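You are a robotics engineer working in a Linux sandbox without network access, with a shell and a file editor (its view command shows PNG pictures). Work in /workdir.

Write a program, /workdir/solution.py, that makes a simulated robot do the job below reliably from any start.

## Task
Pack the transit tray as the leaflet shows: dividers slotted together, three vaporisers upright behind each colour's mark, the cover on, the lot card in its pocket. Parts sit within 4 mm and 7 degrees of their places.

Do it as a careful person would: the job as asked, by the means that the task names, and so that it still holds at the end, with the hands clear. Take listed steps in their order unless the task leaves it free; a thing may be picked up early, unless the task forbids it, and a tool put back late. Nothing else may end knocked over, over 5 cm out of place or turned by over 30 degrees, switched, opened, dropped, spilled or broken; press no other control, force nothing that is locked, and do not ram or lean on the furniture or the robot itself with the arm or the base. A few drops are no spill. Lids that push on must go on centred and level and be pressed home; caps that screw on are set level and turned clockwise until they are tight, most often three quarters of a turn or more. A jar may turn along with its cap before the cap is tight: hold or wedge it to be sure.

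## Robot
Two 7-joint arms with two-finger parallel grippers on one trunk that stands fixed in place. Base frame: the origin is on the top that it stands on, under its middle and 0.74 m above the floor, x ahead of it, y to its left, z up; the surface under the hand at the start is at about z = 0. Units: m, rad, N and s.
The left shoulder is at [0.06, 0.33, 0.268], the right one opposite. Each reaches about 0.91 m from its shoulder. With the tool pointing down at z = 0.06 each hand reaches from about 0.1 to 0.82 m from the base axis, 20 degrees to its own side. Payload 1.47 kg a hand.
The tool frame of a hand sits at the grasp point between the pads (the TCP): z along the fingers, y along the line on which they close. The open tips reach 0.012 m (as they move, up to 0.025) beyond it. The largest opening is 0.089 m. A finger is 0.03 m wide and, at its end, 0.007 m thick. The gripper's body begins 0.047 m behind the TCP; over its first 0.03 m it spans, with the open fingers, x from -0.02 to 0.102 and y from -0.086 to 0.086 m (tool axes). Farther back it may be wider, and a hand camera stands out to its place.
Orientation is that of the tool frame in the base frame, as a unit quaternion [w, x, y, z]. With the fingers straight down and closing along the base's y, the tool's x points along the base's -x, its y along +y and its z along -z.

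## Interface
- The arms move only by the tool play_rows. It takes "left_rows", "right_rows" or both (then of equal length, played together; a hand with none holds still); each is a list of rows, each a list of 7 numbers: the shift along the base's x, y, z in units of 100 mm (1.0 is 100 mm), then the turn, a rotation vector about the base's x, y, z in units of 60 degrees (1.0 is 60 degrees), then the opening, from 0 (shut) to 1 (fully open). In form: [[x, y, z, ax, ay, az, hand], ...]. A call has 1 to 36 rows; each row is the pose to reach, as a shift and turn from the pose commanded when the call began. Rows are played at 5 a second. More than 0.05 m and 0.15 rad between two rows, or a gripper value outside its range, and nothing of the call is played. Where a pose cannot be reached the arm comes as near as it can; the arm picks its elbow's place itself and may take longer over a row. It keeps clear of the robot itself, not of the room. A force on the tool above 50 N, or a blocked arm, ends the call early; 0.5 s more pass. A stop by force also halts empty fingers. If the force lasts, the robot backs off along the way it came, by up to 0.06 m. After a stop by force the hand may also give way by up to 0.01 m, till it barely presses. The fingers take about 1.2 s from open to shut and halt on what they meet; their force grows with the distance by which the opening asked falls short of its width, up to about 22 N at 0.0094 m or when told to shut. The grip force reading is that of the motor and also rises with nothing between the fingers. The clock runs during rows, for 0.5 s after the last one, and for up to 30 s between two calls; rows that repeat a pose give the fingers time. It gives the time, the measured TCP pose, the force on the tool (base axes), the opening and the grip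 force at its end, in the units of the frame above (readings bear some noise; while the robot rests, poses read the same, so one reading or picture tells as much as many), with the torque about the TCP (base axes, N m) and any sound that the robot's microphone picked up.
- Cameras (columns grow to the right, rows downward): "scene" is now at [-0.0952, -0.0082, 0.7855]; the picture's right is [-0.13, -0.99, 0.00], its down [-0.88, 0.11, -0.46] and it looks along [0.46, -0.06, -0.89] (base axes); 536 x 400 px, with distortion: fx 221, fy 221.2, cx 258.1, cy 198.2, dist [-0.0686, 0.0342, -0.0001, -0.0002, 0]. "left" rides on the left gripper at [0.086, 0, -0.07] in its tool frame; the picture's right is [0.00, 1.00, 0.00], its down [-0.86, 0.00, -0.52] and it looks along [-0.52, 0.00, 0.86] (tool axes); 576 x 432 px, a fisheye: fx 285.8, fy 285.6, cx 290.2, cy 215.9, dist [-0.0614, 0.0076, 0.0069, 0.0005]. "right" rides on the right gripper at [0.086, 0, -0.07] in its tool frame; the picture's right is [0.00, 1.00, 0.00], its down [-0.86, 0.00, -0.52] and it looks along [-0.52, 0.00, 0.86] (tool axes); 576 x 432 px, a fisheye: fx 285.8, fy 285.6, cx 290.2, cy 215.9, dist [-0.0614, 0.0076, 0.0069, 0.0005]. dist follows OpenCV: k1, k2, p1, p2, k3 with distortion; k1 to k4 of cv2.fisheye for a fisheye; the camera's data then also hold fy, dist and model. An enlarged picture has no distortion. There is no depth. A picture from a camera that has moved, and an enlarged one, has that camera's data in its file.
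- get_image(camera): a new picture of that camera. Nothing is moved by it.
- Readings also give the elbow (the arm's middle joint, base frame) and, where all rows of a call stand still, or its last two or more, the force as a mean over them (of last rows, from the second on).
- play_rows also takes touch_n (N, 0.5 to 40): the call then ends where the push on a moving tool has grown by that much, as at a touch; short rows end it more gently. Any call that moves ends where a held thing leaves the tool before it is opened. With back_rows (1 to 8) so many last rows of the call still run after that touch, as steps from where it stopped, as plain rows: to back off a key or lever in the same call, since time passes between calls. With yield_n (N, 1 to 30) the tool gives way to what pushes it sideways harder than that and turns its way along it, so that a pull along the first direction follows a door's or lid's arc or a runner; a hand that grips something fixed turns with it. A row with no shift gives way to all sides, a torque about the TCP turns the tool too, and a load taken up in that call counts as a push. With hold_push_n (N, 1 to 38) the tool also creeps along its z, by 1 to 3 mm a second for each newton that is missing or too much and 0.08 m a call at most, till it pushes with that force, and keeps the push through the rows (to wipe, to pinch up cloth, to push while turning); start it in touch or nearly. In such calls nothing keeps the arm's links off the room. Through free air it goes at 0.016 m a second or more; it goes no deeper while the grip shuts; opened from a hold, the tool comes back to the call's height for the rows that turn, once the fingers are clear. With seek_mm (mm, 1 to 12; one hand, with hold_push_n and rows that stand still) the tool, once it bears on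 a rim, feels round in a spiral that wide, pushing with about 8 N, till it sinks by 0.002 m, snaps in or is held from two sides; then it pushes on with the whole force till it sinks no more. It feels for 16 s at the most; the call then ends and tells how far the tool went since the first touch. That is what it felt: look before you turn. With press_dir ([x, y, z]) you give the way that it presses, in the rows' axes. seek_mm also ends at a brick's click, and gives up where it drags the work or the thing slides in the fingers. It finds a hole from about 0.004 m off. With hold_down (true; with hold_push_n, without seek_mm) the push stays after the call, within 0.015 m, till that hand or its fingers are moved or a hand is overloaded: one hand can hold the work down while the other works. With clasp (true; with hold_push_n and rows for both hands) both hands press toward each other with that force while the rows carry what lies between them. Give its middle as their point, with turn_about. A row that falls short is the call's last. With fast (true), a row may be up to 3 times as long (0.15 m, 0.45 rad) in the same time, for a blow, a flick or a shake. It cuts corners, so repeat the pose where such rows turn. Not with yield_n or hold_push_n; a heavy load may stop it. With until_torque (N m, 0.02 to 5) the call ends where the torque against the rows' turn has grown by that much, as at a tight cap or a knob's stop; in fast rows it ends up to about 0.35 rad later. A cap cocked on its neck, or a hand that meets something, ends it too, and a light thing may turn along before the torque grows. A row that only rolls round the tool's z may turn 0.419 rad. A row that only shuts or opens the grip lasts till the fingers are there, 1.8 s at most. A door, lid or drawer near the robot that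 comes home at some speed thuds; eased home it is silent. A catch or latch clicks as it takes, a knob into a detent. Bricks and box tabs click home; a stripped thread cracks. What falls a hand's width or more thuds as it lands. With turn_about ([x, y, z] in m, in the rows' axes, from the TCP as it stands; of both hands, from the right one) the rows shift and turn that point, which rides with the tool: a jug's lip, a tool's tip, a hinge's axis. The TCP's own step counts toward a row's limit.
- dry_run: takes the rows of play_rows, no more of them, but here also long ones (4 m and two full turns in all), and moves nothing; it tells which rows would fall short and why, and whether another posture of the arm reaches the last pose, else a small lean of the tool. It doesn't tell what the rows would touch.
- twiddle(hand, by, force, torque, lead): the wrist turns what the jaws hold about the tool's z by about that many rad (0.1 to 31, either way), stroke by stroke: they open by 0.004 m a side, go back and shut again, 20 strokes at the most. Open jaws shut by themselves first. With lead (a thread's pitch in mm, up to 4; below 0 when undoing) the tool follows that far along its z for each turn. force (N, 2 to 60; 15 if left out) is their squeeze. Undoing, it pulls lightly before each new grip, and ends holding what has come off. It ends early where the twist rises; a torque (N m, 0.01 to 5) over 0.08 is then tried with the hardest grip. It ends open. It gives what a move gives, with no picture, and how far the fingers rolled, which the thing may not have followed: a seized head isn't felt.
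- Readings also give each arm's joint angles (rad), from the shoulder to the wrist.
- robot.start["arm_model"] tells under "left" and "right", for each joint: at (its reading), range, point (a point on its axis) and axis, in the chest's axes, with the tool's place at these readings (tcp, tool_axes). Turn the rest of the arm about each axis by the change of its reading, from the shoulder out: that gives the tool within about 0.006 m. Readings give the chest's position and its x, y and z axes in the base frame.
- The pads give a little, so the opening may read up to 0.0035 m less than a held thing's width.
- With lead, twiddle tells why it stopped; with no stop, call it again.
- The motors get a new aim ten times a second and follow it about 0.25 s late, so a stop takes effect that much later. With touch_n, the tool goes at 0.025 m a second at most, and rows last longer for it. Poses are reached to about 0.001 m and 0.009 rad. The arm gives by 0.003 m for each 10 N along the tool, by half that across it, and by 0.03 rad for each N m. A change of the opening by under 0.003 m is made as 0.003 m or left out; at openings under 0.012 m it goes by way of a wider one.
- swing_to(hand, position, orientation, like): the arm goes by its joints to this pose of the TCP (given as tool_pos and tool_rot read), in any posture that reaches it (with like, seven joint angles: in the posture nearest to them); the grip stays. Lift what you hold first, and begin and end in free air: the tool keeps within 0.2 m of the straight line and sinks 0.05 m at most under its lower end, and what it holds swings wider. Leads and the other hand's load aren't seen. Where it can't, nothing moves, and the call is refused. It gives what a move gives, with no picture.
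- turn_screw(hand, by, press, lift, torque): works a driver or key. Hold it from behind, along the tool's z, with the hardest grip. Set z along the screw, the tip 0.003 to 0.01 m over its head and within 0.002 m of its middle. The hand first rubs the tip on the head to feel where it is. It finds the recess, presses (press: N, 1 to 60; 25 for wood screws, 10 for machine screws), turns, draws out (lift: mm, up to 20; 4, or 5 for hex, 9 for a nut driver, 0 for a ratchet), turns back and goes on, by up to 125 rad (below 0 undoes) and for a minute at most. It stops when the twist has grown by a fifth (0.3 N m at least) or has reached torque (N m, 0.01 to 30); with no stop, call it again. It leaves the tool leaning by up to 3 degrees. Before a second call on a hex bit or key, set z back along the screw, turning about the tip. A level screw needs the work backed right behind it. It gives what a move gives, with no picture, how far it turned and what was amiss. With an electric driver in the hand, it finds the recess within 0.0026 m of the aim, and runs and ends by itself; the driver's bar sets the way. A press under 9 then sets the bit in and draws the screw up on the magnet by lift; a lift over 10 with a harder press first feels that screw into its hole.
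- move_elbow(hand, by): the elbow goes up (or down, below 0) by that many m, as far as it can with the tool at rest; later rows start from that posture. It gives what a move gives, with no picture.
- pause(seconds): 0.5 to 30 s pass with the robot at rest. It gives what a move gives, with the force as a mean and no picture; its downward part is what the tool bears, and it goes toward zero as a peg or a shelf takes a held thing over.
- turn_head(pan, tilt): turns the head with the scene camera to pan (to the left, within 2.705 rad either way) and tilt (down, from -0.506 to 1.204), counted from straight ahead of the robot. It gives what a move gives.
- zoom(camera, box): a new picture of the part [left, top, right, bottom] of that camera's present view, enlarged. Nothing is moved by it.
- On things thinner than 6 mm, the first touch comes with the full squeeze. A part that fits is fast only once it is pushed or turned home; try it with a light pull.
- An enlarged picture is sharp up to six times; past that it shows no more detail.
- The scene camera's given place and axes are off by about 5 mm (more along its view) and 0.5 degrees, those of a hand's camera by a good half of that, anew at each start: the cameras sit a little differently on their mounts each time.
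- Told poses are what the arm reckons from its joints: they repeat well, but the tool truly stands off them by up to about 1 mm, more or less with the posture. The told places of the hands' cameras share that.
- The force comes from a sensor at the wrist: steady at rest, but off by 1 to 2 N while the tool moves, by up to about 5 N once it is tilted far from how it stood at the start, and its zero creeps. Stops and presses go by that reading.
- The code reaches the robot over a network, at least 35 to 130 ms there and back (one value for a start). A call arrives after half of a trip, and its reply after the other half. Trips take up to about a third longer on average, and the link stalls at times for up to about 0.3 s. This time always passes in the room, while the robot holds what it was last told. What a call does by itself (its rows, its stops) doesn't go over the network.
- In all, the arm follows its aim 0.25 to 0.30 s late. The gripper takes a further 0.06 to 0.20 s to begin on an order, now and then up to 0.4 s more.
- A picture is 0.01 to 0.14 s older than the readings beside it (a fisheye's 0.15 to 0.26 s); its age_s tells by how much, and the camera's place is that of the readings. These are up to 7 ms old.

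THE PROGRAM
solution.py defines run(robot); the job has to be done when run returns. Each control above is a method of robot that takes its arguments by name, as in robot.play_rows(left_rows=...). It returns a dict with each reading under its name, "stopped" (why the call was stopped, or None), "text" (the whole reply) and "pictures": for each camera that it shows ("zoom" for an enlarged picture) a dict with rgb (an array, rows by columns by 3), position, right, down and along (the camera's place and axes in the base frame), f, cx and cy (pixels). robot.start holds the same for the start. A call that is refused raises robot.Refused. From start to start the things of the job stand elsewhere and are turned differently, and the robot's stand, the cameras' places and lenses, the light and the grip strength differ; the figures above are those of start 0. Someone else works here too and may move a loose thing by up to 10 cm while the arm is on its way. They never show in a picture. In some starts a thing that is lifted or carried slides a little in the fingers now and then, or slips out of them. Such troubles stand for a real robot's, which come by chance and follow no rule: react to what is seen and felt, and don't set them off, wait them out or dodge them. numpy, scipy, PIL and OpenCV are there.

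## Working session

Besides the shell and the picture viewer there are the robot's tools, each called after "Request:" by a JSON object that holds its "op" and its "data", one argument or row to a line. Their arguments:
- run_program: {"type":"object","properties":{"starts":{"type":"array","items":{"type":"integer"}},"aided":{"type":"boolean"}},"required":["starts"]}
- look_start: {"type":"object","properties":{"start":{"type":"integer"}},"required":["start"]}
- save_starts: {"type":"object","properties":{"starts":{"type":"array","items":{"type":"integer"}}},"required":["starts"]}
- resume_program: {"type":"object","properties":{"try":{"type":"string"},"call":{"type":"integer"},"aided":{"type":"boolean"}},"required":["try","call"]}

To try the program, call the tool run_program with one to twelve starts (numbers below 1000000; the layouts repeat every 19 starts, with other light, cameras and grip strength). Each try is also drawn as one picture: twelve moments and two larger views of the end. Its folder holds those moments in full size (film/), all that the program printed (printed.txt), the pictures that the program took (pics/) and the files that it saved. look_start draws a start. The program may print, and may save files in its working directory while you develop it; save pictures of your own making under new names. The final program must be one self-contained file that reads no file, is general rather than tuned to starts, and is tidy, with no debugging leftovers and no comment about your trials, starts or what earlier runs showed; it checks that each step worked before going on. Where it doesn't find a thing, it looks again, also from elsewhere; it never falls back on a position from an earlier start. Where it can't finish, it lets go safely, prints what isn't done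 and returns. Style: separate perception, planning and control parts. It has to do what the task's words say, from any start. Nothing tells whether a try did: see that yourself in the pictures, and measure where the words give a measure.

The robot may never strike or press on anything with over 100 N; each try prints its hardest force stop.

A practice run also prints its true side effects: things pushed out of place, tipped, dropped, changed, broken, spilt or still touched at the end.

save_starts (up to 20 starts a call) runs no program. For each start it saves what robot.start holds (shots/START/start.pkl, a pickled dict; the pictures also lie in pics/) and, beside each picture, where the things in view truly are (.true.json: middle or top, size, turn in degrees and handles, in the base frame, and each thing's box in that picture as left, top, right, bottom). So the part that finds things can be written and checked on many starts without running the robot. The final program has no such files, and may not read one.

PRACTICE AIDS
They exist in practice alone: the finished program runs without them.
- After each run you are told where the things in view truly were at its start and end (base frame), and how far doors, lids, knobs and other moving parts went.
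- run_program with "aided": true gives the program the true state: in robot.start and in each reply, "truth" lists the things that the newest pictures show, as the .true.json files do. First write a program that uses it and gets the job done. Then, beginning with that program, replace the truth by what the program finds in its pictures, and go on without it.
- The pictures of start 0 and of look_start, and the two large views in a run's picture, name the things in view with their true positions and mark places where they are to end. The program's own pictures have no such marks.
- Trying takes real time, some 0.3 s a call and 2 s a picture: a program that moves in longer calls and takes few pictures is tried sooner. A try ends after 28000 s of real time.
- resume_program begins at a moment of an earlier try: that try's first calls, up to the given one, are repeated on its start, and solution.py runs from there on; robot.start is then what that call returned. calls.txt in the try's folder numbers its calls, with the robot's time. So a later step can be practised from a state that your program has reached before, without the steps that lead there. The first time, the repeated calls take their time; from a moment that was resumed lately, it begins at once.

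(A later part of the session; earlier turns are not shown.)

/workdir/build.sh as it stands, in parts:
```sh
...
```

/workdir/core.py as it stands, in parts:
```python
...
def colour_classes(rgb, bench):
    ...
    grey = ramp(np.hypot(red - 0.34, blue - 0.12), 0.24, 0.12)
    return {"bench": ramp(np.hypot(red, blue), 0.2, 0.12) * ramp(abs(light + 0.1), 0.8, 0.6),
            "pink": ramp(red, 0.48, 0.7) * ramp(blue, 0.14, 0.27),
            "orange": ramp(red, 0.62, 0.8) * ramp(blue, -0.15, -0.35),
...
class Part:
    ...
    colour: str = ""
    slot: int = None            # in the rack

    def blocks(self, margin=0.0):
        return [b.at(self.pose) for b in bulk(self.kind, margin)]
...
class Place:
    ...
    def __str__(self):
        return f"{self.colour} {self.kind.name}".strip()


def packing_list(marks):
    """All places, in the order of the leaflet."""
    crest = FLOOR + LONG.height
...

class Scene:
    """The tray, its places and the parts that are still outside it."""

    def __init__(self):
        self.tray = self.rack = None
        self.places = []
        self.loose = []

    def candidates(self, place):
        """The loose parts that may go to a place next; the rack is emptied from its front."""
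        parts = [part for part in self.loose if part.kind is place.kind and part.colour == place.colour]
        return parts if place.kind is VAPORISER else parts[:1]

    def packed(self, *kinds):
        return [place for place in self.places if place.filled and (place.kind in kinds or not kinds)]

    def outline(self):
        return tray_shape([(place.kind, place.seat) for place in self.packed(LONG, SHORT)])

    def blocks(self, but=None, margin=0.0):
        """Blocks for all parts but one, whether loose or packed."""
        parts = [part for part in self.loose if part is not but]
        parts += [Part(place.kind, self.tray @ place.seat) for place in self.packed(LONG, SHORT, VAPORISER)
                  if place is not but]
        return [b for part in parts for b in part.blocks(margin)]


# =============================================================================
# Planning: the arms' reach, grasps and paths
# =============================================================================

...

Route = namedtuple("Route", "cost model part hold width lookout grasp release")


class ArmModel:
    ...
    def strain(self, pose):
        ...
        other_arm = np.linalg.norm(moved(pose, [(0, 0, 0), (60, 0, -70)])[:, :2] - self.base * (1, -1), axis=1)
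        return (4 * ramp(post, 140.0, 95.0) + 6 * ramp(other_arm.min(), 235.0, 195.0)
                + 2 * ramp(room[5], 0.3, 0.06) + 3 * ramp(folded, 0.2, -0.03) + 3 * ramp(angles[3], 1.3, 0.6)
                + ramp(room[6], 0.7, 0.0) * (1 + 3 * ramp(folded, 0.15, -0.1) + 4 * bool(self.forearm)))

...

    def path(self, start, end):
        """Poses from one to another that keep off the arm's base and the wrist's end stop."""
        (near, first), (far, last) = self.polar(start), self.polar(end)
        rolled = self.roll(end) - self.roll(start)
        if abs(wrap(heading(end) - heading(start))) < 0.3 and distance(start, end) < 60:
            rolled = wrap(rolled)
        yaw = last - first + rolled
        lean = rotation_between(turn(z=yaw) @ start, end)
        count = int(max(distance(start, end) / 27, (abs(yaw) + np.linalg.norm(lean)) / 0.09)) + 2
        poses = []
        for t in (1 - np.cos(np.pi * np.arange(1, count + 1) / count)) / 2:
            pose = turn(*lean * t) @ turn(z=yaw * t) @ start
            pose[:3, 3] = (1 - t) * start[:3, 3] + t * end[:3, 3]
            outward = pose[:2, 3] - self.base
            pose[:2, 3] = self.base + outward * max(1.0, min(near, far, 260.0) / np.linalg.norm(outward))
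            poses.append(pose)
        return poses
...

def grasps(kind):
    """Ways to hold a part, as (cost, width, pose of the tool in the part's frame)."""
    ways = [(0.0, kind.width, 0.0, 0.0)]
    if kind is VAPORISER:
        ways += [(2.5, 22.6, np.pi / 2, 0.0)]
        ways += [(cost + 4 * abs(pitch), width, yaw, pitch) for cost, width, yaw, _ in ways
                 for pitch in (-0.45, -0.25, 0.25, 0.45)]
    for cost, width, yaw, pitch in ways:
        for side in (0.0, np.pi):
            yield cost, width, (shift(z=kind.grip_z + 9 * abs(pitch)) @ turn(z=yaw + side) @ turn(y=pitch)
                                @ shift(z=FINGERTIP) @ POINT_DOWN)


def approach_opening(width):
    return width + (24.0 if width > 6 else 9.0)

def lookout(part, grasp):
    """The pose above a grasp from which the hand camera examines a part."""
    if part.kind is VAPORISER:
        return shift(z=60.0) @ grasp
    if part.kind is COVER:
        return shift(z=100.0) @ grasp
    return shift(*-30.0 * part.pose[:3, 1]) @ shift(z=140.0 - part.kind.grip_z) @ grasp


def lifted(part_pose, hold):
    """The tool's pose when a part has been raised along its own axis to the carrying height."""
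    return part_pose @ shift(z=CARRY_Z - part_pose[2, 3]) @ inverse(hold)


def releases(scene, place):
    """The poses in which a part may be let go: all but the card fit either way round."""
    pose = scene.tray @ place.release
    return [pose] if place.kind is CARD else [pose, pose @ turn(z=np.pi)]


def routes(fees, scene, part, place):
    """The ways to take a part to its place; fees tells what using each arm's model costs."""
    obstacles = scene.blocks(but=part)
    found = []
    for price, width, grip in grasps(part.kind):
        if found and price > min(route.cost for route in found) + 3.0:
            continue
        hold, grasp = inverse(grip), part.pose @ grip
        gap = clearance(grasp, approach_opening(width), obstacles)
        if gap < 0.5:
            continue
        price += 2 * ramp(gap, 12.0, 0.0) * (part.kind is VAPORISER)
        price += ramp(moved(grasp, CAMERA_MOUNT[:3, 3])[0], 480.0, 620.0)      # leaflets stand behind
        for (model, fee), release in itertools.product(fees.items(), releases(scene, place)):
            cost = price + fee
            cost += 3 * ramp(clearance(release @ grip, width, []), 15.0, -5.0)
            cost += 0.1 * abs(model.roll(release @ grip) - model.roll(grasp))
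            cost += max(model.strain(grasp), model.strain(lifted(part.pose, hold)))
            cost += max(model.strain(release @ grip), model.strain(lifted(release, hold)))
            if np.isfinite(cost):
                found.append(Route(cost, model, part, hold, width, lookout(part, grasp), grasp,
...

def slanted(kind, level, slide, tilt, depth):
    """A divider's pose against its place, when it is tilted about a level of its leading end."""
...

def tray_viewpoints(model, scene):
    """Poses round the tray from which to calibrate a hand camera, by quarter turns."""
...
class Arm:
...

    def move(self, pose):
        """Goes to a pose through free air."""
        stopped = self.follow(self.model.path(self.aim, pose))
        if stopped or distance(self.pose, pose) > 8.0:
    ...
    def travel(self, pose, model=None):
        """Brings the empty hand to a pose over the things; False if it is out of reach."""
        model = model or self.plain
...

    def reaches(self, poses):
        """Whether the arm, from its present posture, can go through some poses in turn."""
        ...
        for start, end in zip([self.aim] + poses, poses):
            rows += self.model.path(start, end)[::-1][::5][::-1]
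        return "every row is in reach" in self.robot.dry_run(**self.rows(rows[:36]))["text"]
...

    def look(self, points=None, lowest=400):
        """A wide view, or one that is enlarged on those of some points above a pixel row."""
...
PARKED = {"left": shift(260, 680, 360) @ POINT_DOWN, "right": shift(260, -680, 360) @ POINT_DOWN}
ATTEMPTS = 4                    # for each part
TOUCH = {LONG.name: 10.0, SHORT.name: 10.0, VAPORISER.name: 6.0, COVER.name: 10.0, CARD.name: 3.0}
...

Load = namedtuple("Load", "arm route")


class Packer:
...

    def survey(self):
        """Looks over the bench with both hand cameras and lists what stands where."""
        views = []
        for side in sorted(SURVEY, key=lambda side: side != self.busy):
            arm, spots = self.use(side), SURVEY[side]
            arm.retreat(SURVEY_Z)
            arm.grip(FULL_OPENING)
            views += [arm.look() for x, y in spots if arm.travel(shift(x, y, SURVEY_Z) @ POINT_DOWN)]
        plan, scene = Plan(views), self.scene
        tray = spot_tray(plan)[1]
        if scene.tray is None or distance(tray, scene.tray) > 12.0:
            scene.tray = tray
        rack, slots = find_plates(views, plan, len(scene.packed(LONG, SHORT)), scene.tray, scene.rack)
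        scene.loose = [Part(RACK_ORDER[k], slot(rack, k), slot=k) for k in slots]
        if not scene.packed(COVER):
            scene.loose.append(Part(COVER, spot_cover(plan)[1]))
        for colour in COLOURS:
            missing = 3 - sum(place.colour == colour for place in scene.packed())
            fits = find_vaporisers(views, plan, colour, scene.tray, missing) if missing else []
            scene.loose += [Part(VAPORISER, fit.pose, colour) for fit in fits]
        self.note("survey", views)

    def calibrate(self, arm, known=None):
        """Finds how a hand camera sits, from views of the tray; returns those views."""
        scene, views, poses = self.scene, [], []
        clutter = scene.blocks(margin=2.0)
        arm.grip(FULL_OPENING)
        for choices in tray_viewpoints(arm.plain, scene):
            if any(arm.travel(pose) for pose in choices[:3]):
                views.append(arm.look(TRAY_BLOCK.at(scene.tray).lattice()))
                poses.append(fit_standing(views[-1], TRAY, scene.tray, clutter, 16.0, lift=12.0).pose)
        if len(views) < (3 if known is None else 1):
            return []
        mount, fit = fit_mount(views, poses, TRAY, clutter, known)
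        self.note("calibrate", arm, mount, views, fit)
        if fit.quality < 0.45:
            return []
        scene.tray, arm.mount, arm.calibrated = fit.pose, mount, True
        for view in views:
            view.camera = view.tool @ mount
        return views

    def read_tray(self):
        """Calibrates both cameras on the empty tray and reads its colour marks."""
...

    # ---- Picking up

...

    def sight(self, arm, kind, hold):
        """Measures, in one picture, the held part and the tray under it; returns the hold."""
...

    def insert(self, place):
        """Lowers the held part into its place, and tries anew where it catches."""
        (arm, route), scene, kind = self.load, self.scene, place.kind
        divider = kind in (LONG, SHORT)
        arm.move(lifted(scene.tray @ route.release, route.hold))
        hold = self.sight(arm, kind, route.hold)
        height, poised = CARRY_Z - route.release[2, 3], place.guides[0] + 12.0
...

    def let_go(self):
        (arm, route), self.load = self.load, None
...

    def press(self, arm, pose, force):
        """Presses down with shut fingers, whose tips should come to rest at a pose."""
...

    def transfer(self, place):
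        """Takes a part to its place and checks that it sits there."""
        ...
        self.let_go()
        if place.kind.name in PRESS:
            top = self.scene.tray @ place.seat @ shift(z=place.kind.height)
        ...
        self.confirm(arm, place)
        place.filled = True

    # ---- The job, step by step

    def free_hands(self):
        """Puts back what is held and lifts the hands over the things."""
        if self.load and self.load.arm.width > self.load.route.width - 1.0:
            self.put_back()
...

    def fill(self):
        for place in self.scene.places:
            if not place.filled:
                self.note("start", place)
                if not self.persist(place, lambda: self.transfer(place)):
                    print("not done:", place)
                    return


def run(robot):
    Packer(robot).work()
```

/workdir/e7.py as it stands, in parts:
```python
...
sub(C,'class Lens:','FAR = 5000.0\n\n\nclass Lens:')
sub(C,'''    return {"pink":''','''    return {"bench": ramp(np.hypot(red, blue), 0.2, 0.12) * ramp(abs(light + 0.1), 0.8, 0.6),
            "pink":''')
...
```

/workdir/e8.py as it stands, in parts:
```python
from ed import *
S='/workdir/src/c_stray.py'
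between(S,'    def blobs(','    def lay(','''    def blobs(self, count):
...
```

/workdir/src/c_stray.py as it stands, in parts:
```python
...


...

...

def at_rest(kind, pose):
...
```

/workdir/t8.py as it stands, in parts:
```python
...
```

```bash
cd /workdir && python3 - <<'E'
from ed import *
S='/workdir/src/c_stray.py'
sub(S,'''    poses = sorted((hull.lay(blob, 16)[0] for blob in hull.blobs(10)), key=lambda pose: -hull.score(pose))
    return [pose for pose in poses if hull.score(pose) > 0.2]
''','''    poses = []
    for pose in sorted((hull.lay(blob, 16)[0] for blob in hull.blobs(10)), key=lambda pose: -hull.score(pose)):
        if hull.score(pose) > 0.2 and all(
                np.linalg.norm(middle_of(kind, pose) - middle_of(kind, other)) > 20 for other in poses):
            poses.append(pose)
    return poses
''')
between(S,'def print_shown','def at_rest','''def lettering(views, card):
    """The contrast that the views in front of a card show where its lettering should be."""
    spots, contrast = block(22, (-1.2, -1.2), (27, 45)).at(card).lattice(12), 0.0
    for view in views:
        shown = spots[~hidden(spots, view.eye, view.hand)]
        if moved(inverse(card), view.eye)[1] < -25.0 and len(shown) > len(spots) / 2:
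            light = np.log(sample(view.smooth, view.project(shown)[None])[..., 1])
            contrast = max(contrast, np.percentile(light, 80) - np.percentile(light, 15))
    return contrast


def locate(views, kind, colour, guess, setting):
    """The exact pose of a part near a rough one, from close views."""
    points = painted_points(kind)
    centre, reach = moved(guess, points.mean(0)), np.ptp(points, axis=0).max() / 2 + 35
    region = Box(np.eye(4), np.maximum(centre - reach, (-FAR, -FAR, -2.5)), centre + reach)
    hull = Hull(views, kind, colour, setting, region, 2.5)
    starts = [guess] + hull.lay(centre)[:5]
    if kind is COVER:
        handle = moved(starts[1], hull.centre) - hull.centre
        starts = [on_table(*handle[:2], heading(starts[1]) + yaw, handle[2]) for yaw in around(0.1, 0.05)]
    elif kind is not CARD:
        starts += [turned_over(kind, start, np.pi) for start in starts]
    fits = [fit_lying(views, kind, start, setting.known) for start in starts]
    pose, quality = max(fits, key=lambda fit: fit.quality * (hull.score(fit.pose) + 0.1))
    ways = [pose] + [turned_over(kind, pose, *np.pi * axis) for axis in np.eye(3)[0 if kind is CARD else 2:]]
    ways.sort(key=lambda way: np.linalg.norm(rotation_between(way, guess)))
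    pose = max(ways, key=lambda way: max(lettering(views, way), 0.1)) if kind is CARD else ways[0]
    return Fit(pose, quality * ramp(hull.score(pose), 0.0, 0.25))


''')
sub(C,'''    return {"bench": ramp(np.hypot(red, blue), 0.2, 0.12) * ramp(abs(light + 0.1), 0.8, 0.6),
            "pink"''','''    return {"pink"''')

# ---- planning
sub(D,'''    slot: int = None            # in the rack
''','''    slot: int = None            # in the rack
    stray: bool = False         # it has fallen, or stands anyhow
''')
sub(D,'''        return f"{self.colour} {self.kind.name}".strip()
''','''        return f"{self.colour} {self.kind.name}".strip()

    def takes(self, part):
        return part.kind is self.kind and part.colour == self.colour
''')
between(D,'class Scene:','    def packed(','''class Scene:
    """The tray, its places and the parts that are still outside it."""

    def __init__(self):
        self.tray = self.rack = None
        self.places = []
        self.loose = []
        self.doubted = []       # poses at which a closer look did not bear a part out
        self.fumbled = []       # poses of the tool at which a grasp went wrong

    def candidates(self, place):
        """The standing parts that may go to a place next; the rack is emptied from its front."""
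        parts = [part for part in self.loose if place.takes(part) and not part.stray]
        return parts if place.kind is VAPORISER else parts[:1]

    def unfilled(self):
        return [place for place in self.places if not place.filled]

    def due(self):
        """The next place of each colour in the present step of the leaflet."""
        step = [place for place in self.unfilled() if place.kind is self.unfilled()[0].kind]
        return [place for k, place in enumerate(step) if not any(map(place.takes, step[:k]))]

    def lacking(self):
        """The open places for which no part is known."""
        places = self.unfilled()
        return [place for k, place in enumerate(places)
                if sum(map(place.takes, places[k:])) > sum(map(place.takes, self.loose))]

''')
between(D,'    def blocks(self, but=None','# ====','''    def parts(self, but=None):
        """All parts but one, whether loose or packed; the card's pocket is left to the tray."""
        packed = [Part(place.kind, self.tray @ place.seat, place.colour)
                  for place in self.packed(LONG, SHORT, VAPORISER) if place is not but]
        return [part for part in self.loose if part is not but] + packed

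    def blocks(self, but=None, margin=0.0):
        return [b for part in self.parts(but) for b in part.blocks(margin)]

    def fixtures(self):
        """Blocks for the tray, the cover on it, the rack and the leaflet."""
        cover = [b.at(place.seat) for place in self.packed(COVER) for b in bulk(COVER)]
        return [b.at(self.tray) for b in TRAY.solids + cover] + [b.at(self.rack) for b in RACK_BLOCKS + [LEAFLET]]

    def setting(self, kind, colour):
        """What is known to stand round a part that is sought."""
        pillars = [block((x - r, x + r), (y - r, y + r), (0, 250)) for x, y, r in PILLARS]
        alike = [part for part in self.parts() if paint(part.kind, part.colour) == paint(kind, colour)]
        return Setting(self.blocks(margin=1.5) + self.fixtures() + pillars,
                       [b for part in alike for b in part.blocks(3.0)])


''')
sub(D,'''Route = namedtuple("Route", "cost model part hold width lookout grasp release")
''','''Grasp = namedtuple("Grasp", "cost width pose")      # the tool's pose in the part's frame
Route = namedtuple("Route", "cost model part grasp release")    # released in the tray's frame
''')
sub(D,'''        return (4 * ramp(post, 140.0, 95.0) + 6 * ramp(other_arm.min(), 235.0, 195.0)
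''','''        return (4 * ramp(post, 140.0, 95.0) + 6 * ramp(other_arm.min(), 235.0, 195.0)
                + 3 * ramp(abs(angles[5]), 0.4, 0.1)
''')
sub(D,'''    def path(self, start, end):
        """Poses from one to another that keep off the arm's base and the wrist's end stop."""''','''    def path(self, start, end, direct=False):
        """Poses from one to another that keep off the arm's base and, unless direct, the wrist's end stop."""''')
sub(D,"        if abs(wrap(heading(end) - heading(start))) < 0.3 and distance(start, end) < 60:\n            rolled = wrap(rolled)\n        yaw = last - first + rolled\n",
"        if abs(wrap(heading(end) - heading(start))) < 0.3 and distance(start, end) < 60:\n            rolled = wrap(rolled)\n        yaw = 0.0 if direct else last - first + rolled\n")
between(D,'def grasps(kind)','def approach_opening','''def grasps(kind):
    """The ways to hold a part by its top."""
    ways = [(0.0, kind.width, 0.0, 0.0)]
    if kind is VAPORISER:
        ways += [(2.5, 22.6, np.pi / 2, 0.0)]
        ways += [(cost + 4 * abs(pitch), width, yaw, pitch) for cost, width, yaw, _ in ways
                 for pitch in (-0.45, -0.25, 0.25, 0.45)]
    return [Grasp(cost, width, shift(z=kind.grip_z + 9 * abs(pitch)) @ turn(z=yaw + side) @ turn(y=pitch)
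                  @ shift(z=FINGERTIP) @ POINT_DOWN)
            for cost, width, yaw, pitch in ways for side in (0.0, np.pi)]


''')
between(D,'def lookout(','def slanted','''def lookout(part, grasp):
    """The pose above a grasp from which the hand camera examines a part."""
    tool = part.pose @ grasp.pose
    if part.kind is VAPORISER:
        return shift(z=60.0) @ tool
    if part.kind is COVER:
        return shift(z=100.0) @ tool
    return shift(*-30.0 * part.pose[:3, 1]) @ shift(z=140.0 - part.kind.grip_z) @ tool


def lifted(part_pose, grasp):
    """The tool's pose when a part has been raised along its own axis to the carrying height."""
    return part_pose @ shift(z=CARRY_Z - part_pose[2, 3]) @ grasp.pose


def endings(fees, scene, part, place, grasp):
    """The ways to put in a part that is held so; fees tells what using each arm's model costs.

    All parts but the card fit either way round.
    """
    for (model, fee), yaw in itertools.product(fees.items(), (0.0,) if place.kind is CARD else (0.0, np.pi)):
        release = place.release @ turn(z=yaw)
        tool = scene.tray @ release @ grasp.pose
        cost = fee + grasp.cost + 3 * ramp(clearance(tool, grasp.width, []), 15.0, -5.0)
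        cost += max(model.strain(tool), model.strain(lifted(scene.tray @ release, grasp)))
        if np.isfinite(cost):
            yield Route(cost, model, part, grasp, release)


def near_leaflets(tool):
    """A cost that grows as the hand's camera nears the boards at the back of the bench."""
    return ramp(moved(tool, CAMERA_MOUNT[:3, 3])[0], 480.0, 620.0)


def routes(fees, scene, part, place):
    """The ways to take a standing part to its place."""
    obstacles = scene.blocks(but=part)
    found = []
    for grasp in grasps(part.kind):
        if found and grasp.cost > min(route.cost for route in found) + 3.0:
            continue
        tool = part.pose @ grasp.pose
        gap = clearance(tool, approach_opening(grasp.width), obstacles)
        if gap < 0.5:
            continue
        for route in endings(fees, scene, part, place, grasp):
            model = route.model
            cost = route.cost + near_leaflets(tool) + 2 * ramp(gap, 12.0, 0.0) * (part.kind is VAPORISER)
            cost += 0.1 * abs(model.roll(scene.tray @ route.release @ grasp.pose) - model.roll(tool))
            cost += max(model.strain(tool), model.strain(lifted(part.pose, grasp)))
            if np.isfinite(cost):
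                found.append(route._replace(cost=cost))
    return found


''')
between(D,'def tray_viewpoints',None,'''def viewpoints(model, centre, obstacles):
    """Poses from which a hand camera looks at a spot: some choices for each quarter turn round it."""
    quarters = []
    for quarter in range(4):
        choices = []
        for swing, out in itertools.product((0.0, -0.5, 0.5), (35.0, 0.0, -35.0)):
            yaw = (quarter - 1) * np.pi / 2 + swing
            pose = centre @ turn(z=yaw) @ shift(out, 0, (200.0, 250.0)[quarter % 2]) @ POINT_DOWN
            cost = model.strain(pose) + 5 * ramp(clearance(pose, FULL_OPENING, obstacles), 25.0, 0.0)
            if cost < 5:
                choices.append((cost + abs(swing) + abs(out - 35) / 70, pose))
        quarters.append([pose for _, pose in sorted(choices, key=lambda choice: choice[0])[:3]])
    return [choices for choices in quarters if choices]


''')

# ---- arm
sub(E,'''    def move(self, pose):
        """Goes to a pose through free air."""
        stopped = self.follow(self.model.path(self.aim, pose))''','''    def move(self, pose, direct=False):
        """Goes to a pose through free air."""
        stopped = self.follow(self.model.path(self.aim, pose, direct))''')
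sub(E,'''    def reaches(self, poses):''','''    def reaches(self, poses, direct=False):''')
sub(E,'''self.model.path(start, end)[::-1]''','''self.model.path(start, end, direct)[::-1]''')
sub(E,'''"""Brings the empty hand to a pose over the things; False if it is out of reach."""''','''"""Brings the hand to a pose over the things; False if it is out of reach."""''')
sub(E,'''    def look(self, points=None''','''    def close_on(self, width):
        """Shuts the fingers on something of a known width, or opens them again."""
        opening = self.opening
        self.grip(0.0)
        if not -1.0 < self.width - width < 2.0:
            self.grip(opening)
            raise Setback("the fingers missed it")

    def take(self, pose, width):
        """Feels its way along the fingers to a pose and grips there; backs off if that fails."""
        start = self.aim
        try:
            short = self.lower(lambda z: pose @ shift(z=-z), distance(start, pose), -0.5, (8.0, 2.0), 2.5)
            if short > 3.5:
                raise Setback("the fingers met something before it")
            if self.reply["stopped"]:       # the tips come forward as they shut
                self.move(self.aim @ shift(z=fingertip(self.opening) - fingertip(width) - 0.1), True)
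            self.close_on(width)
        except Setback:
            self.move(start, True)
            raise

    def look(self, points=None''')
E
cat > src/d_rescue.py <<'E'
# =============================================================================
# Planning: taking up a fallen part and passing it from hand to hand
# =============================================================================

PASS_Z = 330.0          # of the TCP when a part is passed on
PASS_COST = 2.0
SLACK = 10.0            # by which the fingers stand open round such a part

Lift = namedtuple("Lift", "cost model grasp")
Exchange = namedtuple("Exchange", "cost pose grasp")


def axes(x, z):
    """The turn whose z axis lies along z and whose x axis lies as near to x as it can."""
    z = z / np.linalg.norm(z)
    y = np.cross(z, x) / np.linalg.norm(np.cross(z, x))
    return turn(*Rotation.from_matrix(np.c_[np.cross(y, z), y, z]).as_rotvec())


def other_grasps(kind):
    """All ways to hold a part across one of its sizes; the fingers come square on to the edges of a plate."""
    half = np.array([*kind.half, 45.0 if kind is VAPORISER else kind.height / 2])
    room = np.maximum(half - 14.0, 0.0)
    for across in np.flatnonzero(half < 31.0) if kind is not COVER else ():
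        side, u, v = np.roll(np.eye(3), -across, axis=0)
        by_edges = kind is not VAPORISER and across != 1
        depths = ((0.5, half[1] + 5.0), (1.0, half[1] - 0.3)) if by_edges else ((0.3, 7.0), (0.8, 2.0))
        spots = [np.linspace(-r, r, 1 + int(np.ceil(r / 9.0))) for r in (room @ u, room @ v)]
        for angle, a, b, (cost, depth) in itertools.product(np.arange(16) * np.pi / 8, *spots, depths):
            ahead, width = np.cos(angle) * u + np.sin(angle) * v, 2 * half[across]
            if by_edges and abs(ahead[1]) < 0.99:
                continue
            tips = shift(*a * u + b * v + depth * ahead) @ shift(z=half[2])
            pose = tips @ axes(np.cross(side, ahead), ahead) @ shift(z=-fingertip(width))
            if separation([box.at(pose) for box in hand_blocks(width + 1.0)], bulk(kind)) > 0:
                yield from (Grasp(cost, width, pose @ turn(z=roll)) for roll in (0.0, np.pi))


def side_by_side(one, other):
    """Whether two hands can hold a part at once, and each draw back from it."""
    def hand(grasp, back):
        return hand_at(grasp.pose @ shift(z=-back), grasp.width + SLACK)

    return one.pose[:3, 2] @ other.pose[:3, 2] < 0.4 and all(
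        separation(hand(one, first), hand(other, second)) > 3.0 for first, second in ((0, 0), (35, 0), (0, 35)))


def ready(side, grasp, ends):
    """Those of some ways to put a part in that are open to a hand that holds it so."""
    return [end for end in ends if end.model.side == side and np.allclose(end.grasp.pose, grasp.pose)]


def onward(side, grasp, ends):
    """What it costs to get a part from a grasp to its place; ends is sorted by cost."""
    costs = [end.cost for end in ready(side, grasp, ends)] + [ends[0].cost + 3 * PASS_COST]
    passed = (end.cost + PASS_COST for end in ends if end.model.side != side and side_by_side(grasp, end.grasp))
    return min(costs + [next(passed, np.inf)])


def way_in(tool):
    """The poses through which the hand comes down and then along its fingers to a grasp."""
    poised = tool @ shift(z=-45.0)
    return [shift(z=max(20.0, 220.0 - poised[2, 3])) @ poised, poised, tool]


def lifts(fees, scene, part, ends):
    """The ways to take up a fallen part, the cheapest first."""
    obstacles, clear, found = scene.blocks(but=part) + scene.fixtures(), [], []
    for grasp in grasps(part.kind)[:2] + list(other_grasps(part.kind)):
        tool, opening = part.pose @ grasp.pose, grasp.width + SLACK
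        tilt = np.arccos(np.clip(-tool[2, 2], -1, 1))
        if tilt > 1.1 or separation(hand_at(tool, opening), [BENCH]) < -0.5:
            continue
        poses = [tool @ shift(z=-back) for back in (0.0, 20.0, 45.0)] + [shift(z=45.0) @ way_in(tool)[1]]
        gap = min(clearance(pose, opening, obstacles) for pose in poses)
        tried = sum(distance(tool, other) < 25 and np.linalg.norm(rotation_between(tool, other)) < 0.3
                    for other in scene.fumbled)
        if gap > -2.0:
            clear.append((2 * tilt + 2 * ramp(gap, 10.0, 0.0) + 4 * ramp(gap, 0.5, -2.0) + 3 * tried
                          + near_leaflets(tool) + grasp.cost, grasp))
    for (price, grasp), (model, fee) in itertools.product(sorted(clear, key=lambda c: c[0])[:60], fees.items()):
        cost = price + fee + max(model.strain(pose) for pose in way_in(part.pose @ grasp.pose)[::2])
        if np.isfinite(cost):
            found.append(Lift(cost + onward(model.side, grasp, ends) - ends[0].cost, model, grasp))
    return sorted(found, key=lambda lift: lift.cost)


def presentations(giver, held, wanted):
    """Poses of a part in front of the robot at which both hands lean in on it from their own sides."""
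    first, second = held.pose[:3, 2], wanted.pose[:3, 2]
    across = axes(first + second + 0.1 * held.pose[:3, 0], first - second)
    between = shift(*(held.pose[:3, 3] + wanted.pose[:3, 3]) / 2) @ across
    level = axes(np.array([0, 0, -1.0]), np.array([0, -giver.base[1], 0]))
    for x, yaw, pitch in itertools.product((310.0, 390.0), (0.0, -0.5, 0.5), (0.0, -0.5, 0.5)):
        yield 0.5 * (abs(yaw) + abs(pitch)), on_table(x, 0, yaw, PASS_Z) @ turn(y=pitch) @ level @ inverse(between)


def exchanges(giver, taker, kind, held, ends):
    """The ways to pass a held part to the other hand, the cheapest first."""
    def priced(some):
        return [(grasp.cost + onward(taker.side, grasp, ends), grasp) for grasp in some if side_by_side(held, grasp)]

    wanted, found = priced(grasps(kind)[:2]), []
    if not any(cost < ends[0].cost + PASS_COST + 1.0 for cost, _ in wanted):
        wanted += [(cost + 2 * ramp(held.pose[:3, 2] @ grasp.pose[:3, 2], 0.0, -1.0), grasp)
                   for cost, grasp in priced(other_grasps(kind))]
    for price, grasp in sorted(wanted, key=lambda choice: choice[0])[:8]:
        for fee, pose in presentations(giver, held, grasp):
            cost = price + fee + giver.strain(pose @ held.pose)
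            cost += max(taker.strain(pose @ grasp.pose @ shift(z=-back)) for back in (0.0, 150.0))
            if np.isfinite(cost):
                found.append(Exchange(cost, pose, grasp))
    return sorted(found, key=lambda exchange: exchange.cost)


def sidelong(tool):
    """Poses behind a grasp from which the hand camera sees both sides of a part, and its edge."""
    return [tool @ shift(z=40.0) @ turn(x=angle) @ shift(z=-130.0) for angle in (-0.45, 0.45, 0.0)]


def set_down(model, part, grasp):
    """The pose in which a part that is held so stands on the bench where it lay, the hand straight above it."""
    tools = [on_table(*middle_of(part.kind, part.pose)[:2], heading(part.pose) + yaw) @ POINT_DOWN
             for yaw in (0.0, np.pi)]
    pose = min(tools, key=lambda tool: abs(model.roll(tool))) @ inverse(grasp.pose)
    return shift(z=-min(b.at(pose).lattice()[:, 2].min() for b in bulk(part.kind))) @ pose


E
python3 - <<'E'
from ed import *
sub(F,'''ATTEMPTS = 4                    # for each part''','''ATTEMPTS = 6                    # for each part''')
sub(F,'''Load = namedtuple("Load", "arm route")
''','''Load = namedtuple("Load", "arm grasp rest")     # rest: the pose in which the part can be set down again
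''')
between(F,'    def survey(self):','    def read_tray','''    def survey(self):
        """Looks over the bench with both hand cameras and lists what stands where."""
        views = []
        for side in sorted(SURVEY, key=lambda side: side != self.busy):
            arm, spots = self.use(side), SURVEY[side]
            arm.retreat(SURVEY_Z)
            arm.grip(FULL_OPENING)
            views += [arm.look() for x, y in spots if arm.travel(shift(x, y, SURVEY_Z) @ POINT_DOWN)]
        plan, scene = Plan(views), self.scene
        tray = spot_tray(plan)[1]
        if scene.tray is None or distance(tray, scene.tray) > 12.0:
            scene.tray = tray
        scene.rack, slots = find_plates(views, plan, len(scene.packed(LONG, SHORT)), scene.tray, scene.rack)
        parts = [Part(RACK_ORDER[k], slot(scene.rack, k), slot=k) for k in slots]
        if not scene.packed(COVER):
            parts.append(Part(COVER, spot_cover(plan)[1]))
        for colour in COLOURS:
            missing = 3 - sum(place.colour == colour for place in scene.packed())
            fits = find_vaporisers(views, plan, colour, scene.tray, missing) if missing else []
            parts += [Part(VAPORISER, fit.pose, colour) for fit in fits]
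        scene.loose = [part for part in parts if all(distance(part.pose, pose) > 12.0 for pose in scene.doubted)]
        self.note("survey", views)
        for place in scene.lacking():
            self.seek(views, place)

    def look_round(self, arm, quarters, points):
        """Enlarged views of some points, one for each quarter turn that the arm can reach."""
        arm.grip(FULL_OPENING)
        return [arm.look(points) for choices in quarters if any(arm.travel(pose) for pose in choices)]

    def seek(self, views, place):
        """Looks for the part of a place wherever it may have fallen, and measures it from close by."""
        scene, kind = self.scene, place.kind
        setting = scene.setting(kind, place.colour)
        for guess in spot_strays(views, kind, place.colour, setting, scene.tray)[:3]:
            centre = moved(guess, painted_points(kind).mean(0))
            spot = on_table(*centre[:2], np.pi / 4, max(0.0, centre[2] - 50.0))
            rounds = {arm: viewpoints(arm.plain, spot, setting.known) for arm in self.arms.values()}
            arm = max(rounds, key=lambda arm: (arm.calibrated, len(rounds[arm]), -abs(arm.plain.polar(spot)[0] - 450)))
            points = np.vstack([b.at(guess).lattice() for b in bulk(kind, 20.0)])
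            close = self.look_round(self.use(arm.side), rounds[arm], points)
            if len(close) < 2:
                continue
            fit = locate(close, kind, place.colour, guess, setting)
            self.note("seek", close, kind, place.colour, guess, fit, setting)
            if fit.quality > 0.5:
                scene.loose.append(Part(kind, at_rest(kind, fit.pose), place.colour, stray=True))
                return

    def calibrate(self, arm, known=None):
        """Finds how a hand camera sits, from views of the tray; returns those views."""
        scene = self.scene
        clutter = scene.blocks(margin=2.0)
        views = self.look_round(arm, viewpoints(arm.plain, scene.tray, scene.blocks()),
                                TRAY_BLOCK.at(scene.tray).lattice())
        if len(views) < (3 if known is None else 1):
            return []
        poses = [fit_standing(view, TRAY, scene.tray, clutter, 16.0, lift=12.0).pose for view in views]
        mount, fit = fit_mount(views, poses, TRAY, clutter, known)
        self.note("calibrate", arm, mount, views, fit)
        if fit.quality < 0.45:
            return []
        scene.tray, arm.mount, arm.calibrated = fit.pose, mount, True
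        for view in views:
            view.camera = view.tool @ mount
        return views

''')
between(F,'    # ---- Picking up','    def sight(','''    # ---- Picking up what stands

    def fees(self, pose):
        """What it costs to use each arm, in each of the postures that suit a pose."""
        fees = {}
        for side, arm in self.arms.items():
            fees[arm.plain] = 0.5 * (side != self.busy) + 6.0 * (not arm.calibrated)
            if arm.plain.polar(pose)[0] < 280.0:
                fees[arm.rolled_over] = fees[arm.plain] + 0.8
        return fees

    def approach(self, parts, place):
        """Brings a hand over one of some parts, in a posture from which it can take it to its place."""
        scene = self.scene
        fees = self.fees(scene.tray @ place.seat)
        options = [route for part in parts for route in routes(fees, scene, part, place)]
        for route in sorted(options, key=lambda route: route.cost)[:12]:
            arm, grasp = self.use(route.model.side), route.grasp
            start, end = route.part.pose, scene.tray @ route.release
            if arm.travel(lookout(route.part, grasp), route.model) and arm.reaches(
                    [start @ grasp.pose, lifted(start, grasp), lifted(end, grasp), end @ grasp.pose]):
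                self.note("route", route)
                return arm, route
            self.note("refused", route)
        raise Setback("no arm can take it to its place" if parts else "it can't be found")

    def examine(self, arm, part):
        """Measures the pose of the part under the hand."""
        kind = part.kind
        view = arm.look(np.vstack([b.lattice() for b in part.blocks(12.0)]))
        swing = (0.4, 0.1) if kind is VAPORISER else (0.1, 0.025)
        fit = fit_standing(view, kind.shape, part.pose, self.scene.blocks(but=part), 11.0, *swing)
        self.note("examine", view, part, fit)
        if fit.quality < 0.55:
            self.scene.doubted.append(part.pose)
            raise Setback("it is not where it was")
        return fit.pose

    def pick(self, place):
        """Grips a standing part for a place and lifts it; returns its route."""
        parts = self.scene.candidates(place)
        for _ in range(3):
            arm, route = self.approach(parts, place)
            part, grasp, expected = route.part, route.grasp, route.part.pose
            if abs(arm.opening - approach_opening(grasp.width)) > 1.0:
                arm.grip(approach_opening(grasp.width))
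            part.pose, parts = self.examine(arm, part), [part]
            if abs(wrap(heading(part.pose) - heading(expected))) < 0.25:
                break
        tool, kind = part.pose @ grasp.pose, part.kind
        depth = kind.height - kind.grip_z
        arm.move(shift(z=max(depth + 12.0, 125.0 - kind.grip_z)) @ tool)
        if arm.lower(lambda z: shift(z=z) @ tool, arm.aim[2, 3] - tool[2, 3], 0.0, (depth,), 4.0) > 2.0:
            raise Setback("the fingers met something above it")
        arm.close_on(grasp.width)
        self.note("gripped", arm.width, arm.reading("grasp_force"), arm.reading("force"))
        self.scene.loose.remove(part)
        if part.slot is not None:
            self.scene.rack = part.pose @ inverse(slot(np.eye(4), part.slot))
        self.load = Load(arm, grasp, part.pose)
        arm.move(lifted(part.pose, grasp))
        return route

    # ---- Picking up what has fallen

    def take_up(self, part, options):
        """Grips a fallen part in the first of some ways that is in reach, and lifts it."""
        for lift in options[:10]:
            arm, grasp = self.use(lift.model.side), lift.grasp
            above, poised, tool = way_in(part.pose @ grasp.pose)
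            self.note("lift", lift, tool)
            if arm.travel(above, lift.model) and arm.reaches([poised, tool], True):
                break
        else:
            raise Setback("no arm can get at it where it lies")
        self.scene.fumbled.append(tool)
        arm.grip(grasp.width + SLACK)
        arm.move(poised, True)
        arm.take(tool, grasp.width)
        self.note("gripped", arm.width, arm.reading("grasp_force"), arm.reading("force"))
        self.scene.loose.remove(part)
        self.load = Load(arm, grasp, part.pose)
        if arm.lower(lambda z: shift(z=-z) @ tool, 0.0, -40.0, (), 12.0) > -35.0:
            raise Setback("it does not come free")
        arm.rise(above[2, 3] + 30.0)
        arm.retreat(PASS_Z)

    def present(self, giver, taker, part, ends):
        """Holds the part out and brings the other hand up to it; returns their exchange."""
        held = self.load.grasp
        for exchange in exchanges(giver.plain, taker.plain, part.kind, held, ends)[:6]:
            tool = exchange.pose @ exchange.grasp.pose
            self.use(giver.side)
            self.note("exchange", exchange, held)
            if giver.swing(exchange.pose @ held.pose, giver.plain):
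                if taker.swing(tool @ shift(z=-150.0), taker.plain) and taker.reaches([tool], True):
                    return exchange
            if giver.width < held.width - 1.5:
                raise Setback("it has slipped from the fingers")
        raise Setback("the hands can't meet")

    def pass_on(self, part, ends):
        """Lets the other hand measure the held part and take it, if it sits as was thought."""
        giver, held, rest = self.load
        taker, = (arm for arm in self.arms.values() if arm is not giver)
        _, pose, grasp = self.present(giver, taker, part, ends)
        back, in_the_way, views = taker.aim, hand_at(giver.pose, held.width), []
        taker.grip(FULL_OPENING)
        for spot in sidelong(pose @ grasp.pose):
            if clearance(spot, FULL_OPENING, in_the_way) > 10.0 and taker.reaches([spot], True):
                taker.move(spot, True)
                views.append(taker.look(np.vstack([b.at(pose).lattice() for b in bulk(part.kind, 12.0)])))
                views[-1].hand += in_the_way
        fit = locate(views, part.kind, part.colour, pose, Setting([], [])) if len(views) > 1 else Fit(pose, 0.0)
        self.note("seek", views, part.kind, part.colour, pose, fit, Setting([], []))
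        if fit.quality < 0.45:
            taker.move(back, True)
            raise Setback("it does not sit in the fingers as it should")
        held = held._replace(pose=inverse(fit.pose) @ giver.pose)
        self.load = Load(giver, held, rest @ self.load.grasp.pose @ inverse(held.pose))
        tool = fit.pose @ grasp.pose
        if np.linalg.norm(rotation_between(pose, fit.pose)) > 0.35 or not side_by_side(held, grasp):
            taker.move(back, True)
            return
        taker.grip(grasp.width + SLACK)
        taker.move(tool @ shift(z=-45.0), True)
        taker.take(tool, grasp.width)
        self.note("gripped", taker.width, taker.reading("force"), giver.reading("force"))
        giver.grip(held.width + SLACK)
        self.load = Load(taker, grasp, set_down(taker.plain, part, grasp))
        giver.move(giver.aim @ shift(z=-90.0), True)

    def rescue(self, part, options, ends):
        """Takes up a fallen part and passes it on till a hand holds it by its top; returns its route."""
        self.take_up(part, options)
        for _ in range(5):
            arm, grasp, _ = self.load
            for route in ready(arm.side, grasp, ends):
                end = self.scene.tray @ route.release
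                if route.cost < ends[0].cost + 2 * PASS_COST and self.use(arm.side).travel(
                        lifted(end, grasp), route.model) and arm.reaches([end @ grasp.pose]):
                    return route
            self.pass_on(part, ends)
        raise Setback("no hand gets hold of its top")

    def fetch(self):
        """Gets hold of a part that is due, a fallen one if there is room round it; returns place and route."""
        scene = self.scene
        standing = [place for place in scene.due() if scene.candidates(place)]
        for place, part in itertools.product(scene.due(), scene.loose):
            if part.stray and place.takes(part):
                ends = sorted((end for grasp in grasps(part.kind)[:2] for end in endings(
                    self.fees(scene.tray @ place.seat), scene, part, place, grasp)), key=lambda end: end.cost)
                options = lifts(self.fees(part.pose), scene, part, ends) if ends else []
                self.note("stray", place, len(options), options[0].cost if options else 0.0)
                if options and (options[0].cost < 9.0 or not standing):
                    return place, self.rescue(part, options, ends)
        place = (standing or scene.due())[0]
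        return place, self.pick(place)

    # ---- Putting in

''')
sub(F,'''    def insert(self, place):
        """Lowers the held part into its place, and tries anew where it catches."""
        (arm, route), scene, kind = self.load, self.scene, place.kind
        divider = kind in (LONG, SHORT)
        arm.move(lifted(scene.tray @ route.release, route.hold))
        hold = self.sight(arm, kind, route.hold)''','''    def insert(self, place, route):
        """Lowers the held part into its place, and tries anew where it catches."""
        arm, scene, kind = self.load.arm, self.scene, place.kind
        divider = kind in (LONG, SHORT)
        arm.move(lifted(scene.tray @ route.release, route.grasp))
        hold = self.sight(arm, kind, inverse(route.grasp.pose))''')
between(F,'    def let_go(self):','    def press(','''    def let_go(self, way):
        """Opens the fingers a little and draws them off the part in a direction."""
        (arm, grasp, _), self.load = self.load, None
        arm.grip(grasp.width + 6.0)
        arm.move(shift(*way * max(50.0, CLEAR_Z - arm.aim[2, 3])) @ arm.aim, True)

    def put_back(self):
        """Sets the held part down where it was taken from, or else where the hand is."""
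        arm, grasp, rest = self.load
        tool = rest @ grasp.pose
        self.use(arm.side).travel(shift(z=CARRY_Z) @ tool, arm.model)
        below = shift(z=tool[2, 3] - arm.aim[2, 3]) @ arm.aim
        arm.lower(lambda z: shift(z=z) @ below, arm.aim[2, 3] - tool[2, 3], -2.0, (14.0, 0.0), 4.0)
        self.let_go(-below[:3, 2])

''')
between(F,'    def transfer(self, place):','        if place.kind.name in PRESS','''    def transfer(self):
        """Takes the next part to its place and checks that it sits there."""
        self.note("start", self.scene.due()[0])
        place, route = self.fetch()
        arm = self.load.arm
        self.insert(place, route)
        self.let_go((self.scene.tray @ route.release)[:3, 2])
''')
sub(F,'''        place.filled = True
''','''        place.filled = True
        self.scene.doubted, self.scene.fumbled = [], []
''')
sub(F,"self.load.route.width - 1.0","self.load.grasp.width - 1.0")
between(F,'    def fill(self):','def run(','''    def fill(self):
        while self.scene.unfilled():
            if not self.persist(self.scene.due()[0], self.transfer):
                print("not done:", ", ".join(map(str, self.scene.unfilled())))
                return


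''')
# dev recorder
sub(Z,'loose=[(p.kind.name, p.pose, p.colour, p.slot) for p in P.scene.loose]','loose=[(p.kind.name, p.pose, p.colour, p.slot, p.stray) for p in P.scene.loose]')
between(Z,'''        if _ST.get("truth") is not None:
            arm = self.load.arm''','        _over(view, [(kind.shape, view.tool','')
sub(Z,'''"w", r.width, "grasp", _xyt(r.grasp), "tilt %.0f" % np.degrees(np.arccos(-r.grasp[2, 2]))''','''"w", r.grasp.width, "grasp", _xyt(r.part.pose @ r.grasp.pose), "tilt %.0f" % np.degrees(np.arccos(min(1, -r.grasp.pose[2, 2])))''')
sub(Z,'''    elif what == "start":''','''    elif what == "seek":
        views, kind, colour, guess, fit, setting = a; mid = middle_of(kind, fit.pose)
        near = [t for t in _ST.get("truth") or [] if kind.name in t["name"] and np.linalg.norm(np.array(t.get("centre", t.get("top"))) * 1e3 - mid) < 30]
        _p(what, colour, kind.name, len(views), "mid", mid, "z", np.round(fit.pose[:3, 2], 2).tolist(), "from guess %.0f mm %.0f deg" % (np.linalg.norm(mid - middle_of(kind, guess)), np.degrees(np.linalg.norm(rotation_between(guess, fit.pose)))), "q %.2f" % fit.quality,
           *[("TRUE", (np.array(t.get("centre", t.get("top"))) * 1e3 - mid).round(1).tolist(), "tilt", t.get("tilt", 0), "vs %.0f" % np.degrees(np.arccos(np.clip(fit.pose[2, 2], -1, 1)))) for t in near[:1]])
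        for k, v in enumerate(views):
            _rec(what, v, kind=kind.name, colour=colour, guess=guess, fit=tuple(fit), setting=[[tuple(b) for b in s] for s in setting], extra=[tuple(b) for b in v.hand[9:]], state=_state(self))
            _over(v, [(kind.shape, fit.pose, setting.known)], "seek %.2f" % fit.quality)
    elif what == "lift":
        l, tool = a; _p(what, l.model.side, l.model.forearm, "cost %.1f w %.1f" % (l.cost, l.grasp.width), "at", _xyt(tool), "z %.0f tilt %.0f" % (tool[2, 3], np.degrees(np.arccos(min(1, -tool[2, 2])))), "tips", moved(l.grasp.pose, (0, 0, FINGERTIP)), "dir", l.grasp.pose[:3, 2])
    elif what == "exchange":
        e, held = a; _p(what, "cost %.1f w %.1f" % (e.cost, e.grasp.width), "tips", moved(e.grasp.pose, (0, 0, FINGERTIP)), "dir", e.grasp.pose[:3, 2], "giver", (e.pose @ held.pose)[:3, 3], (e.pose @ held.pose)[:3, 2], "taker", (e.pose @ e.grasp.pose)[:3, 2])
    elif what == "start":''')
E
sed -i 's/tray_viewpoints(m,sc)/viewpoints(m,sc.tray,sc.blocks())/; s/r.grasp\[2,2\]/r.grasp.pose[2,2]/; s/r.width/r.grasp.width/' t8.py; ./build.sh; timeout 570 python3 t8.py | cut -c1-190
```

```text
2270 solution.py
0 r0.0 r0.0 r0.1 r0.1 r0.1 l2.0p14 l0.0 l0.3 l0.5 l0.3 l0.1 l0.0 l0.1 l0.1 l0.9 | cal [[3, 3, 3, 3], [3, 3, 3, 3]] 5s
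1 r0.0 r0.1 r0.1 r0.1 r0.1 l1.7 l0.0 l0.1 l1.0p14 l0.0 l0.0 l0.5 l0.0 l0.0 R1.4 | cal [[3, 3, 3, 3], [3, 3, 3, 3]] 5s
2 r0.0 r0.0 r0.1 r0.2 r0.2 l1.3 l0.0 l0.3 l0.0 l1.0p14 l0.3 l1.3 l0.1 l0.3 l0.2 | cal [[3, 3, 3, 3], [3, 3, 3, 3]] 4s
3 r0.1 r0.1 r0.0 l0.6 l0.2 l3.3p26 r1.5 l2.3 l0.3 l0.3 l0.0 l0.0 l0.0 l0.0 l0.5 | cal [[3, 3, 3, 3], [3, 3, 3, 3]] 9s
4 r0.0 r0.0 r0.1 r0.1 r0.1 l3.0p26 l0.1 l0.1 l0.6 l1.0p14 l0.1 l1.6p14 l0.0 l0.0 R1.4 | cal [[3, 3, 3, 3], [3, 3, 3, 3]] 5s
5 r0.0 r0.0 r0.1 r0.1 r0.2 l1.9 l0.1 l0.1 l0.0 l0.0 l0.1 l0.1 l0.1 l0.1 l0.3 | cal [[3, 3, 3, 3], [3, 3, 3, 3]] 5s
6 R0.8 R0.8 R1.0 R0.9 R0.9 r0.0 r0.0 r0.8 R0.9 r0.1 r1.1p14 R0.9 r0.2 R0.8 R1.1 | cal [[3, 3, 3], [3, 3, 3, 3]] 9s
7 r0.0 r0.0 r0.1 r0.1 r0.1 l1.4 l0.0 l0.3 l1.0p14 l0.1 l0.1 l0.2 l0.4 l0.0 l0.4 | cal [[3, 3, 3, 3], [3, 3, 3, 3]] 5s
8 r0.0 r0.0 r0.2 r0.1 r0.2 r0.4 r0.0 l0.6 l0.1 l0.1 l0.1 l0.1 l0.1 l0.1 l0.6 | cal [[3, 3, 3, 3], [3, 3, 3, 3]] 6s
9 r0.0 r0.0 r0.1 r0.1 r0.1 l1.4 l0.4 l0.1 r3.4p14 l1.4 l0.1 l0.3 l0.0 r0.5 R0.9 | cal [[3, 3, 3, 3], [3, 3, 3, 3]] 6s
10 r0.0 r0.0 r0.1 r0.1 r0.2 l0.6 l0.1 l0.1 l0.5 l0.0 l0.1 l0.0 l0.0 l0.1 r0.8 | cal [[3, 3, 3, 3], [3, 3, 3, 3]] 5s
11 r0.0 r0.0 r0.1 r0.1 r0.1 l3.5 l1.0 l0.1 l0.1 l0.7 l0.2 l0.0 l0.0 l0.0 R2.9 | cal [[3, 3, 3, 3], [3, 3, 3, 3]] 6s
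12 r0.0 r0.0 r0.1 r0.1 r0.1 l2.1p14 l0.0 l0.1 l0.0 l0.1 l0.1 l1.1p14 l0.0 l0.0 l0.3 | cal [[3, 3, 3, 3], [3, 3, 3, 3]] 6s
13 R0.8 R0.8 R0.9 R0.9 R0.9 r0.3 r0.8 r1.6 R0.9 r0.2 r1.2p14 R0.9 r0.7 R0.8 R1.0 | cal [[3, 2], [3, 3, 3, 3]] 10s
14 R0.8 R0.8 R0.9 R1.0 R0.9 R1.0 r0.8 r2.6p26 R0.9 R0.9 R1.4 R0.9 r0.8 R0.9 r0.3 | cal [[3], [3, 3, 3, 3]] 12s
15 R0.8 R0.9 R0.9 R0.9 R1.3 r1.4 r0.0 r1.3 R0.8 r0.5 r1.2p14 R0.9 R0.9 R0.8 R1.6 | cal [[2, 2], [3, 3, 3, 3]] 11s
16 r0.0 r0.0 r0.1 r0.1 r0.1 l2.6p26 l0.1 l0.1 l0.5 l2.2p26 l0.1 l0.6 l0.1 l0.1 l0.2 | cal [[3, 3, 3, 3], [3, 3, 3, 3]] 8s
17 R0.8 R0.8 R0.9 R0.9 R1.0 l1.9 l0.5 r1.1 r2.4p26 r0.1 r1.1p14 r0.7 r0.1 R0.8 r0.8 | cal [[3, 3, 3], [3, 3, 3, 3]] 11s
18 r0.0 r0.0 r0.2 r0.1 r0.2 l1.6p14 l0.1 l0.1 l0.0 l0.0 l0.1 l0.2 l0.0 l0.1 r1.5 | cal [[3, 3, 3, 3], [3, 3, 3, 3]] 6s
```

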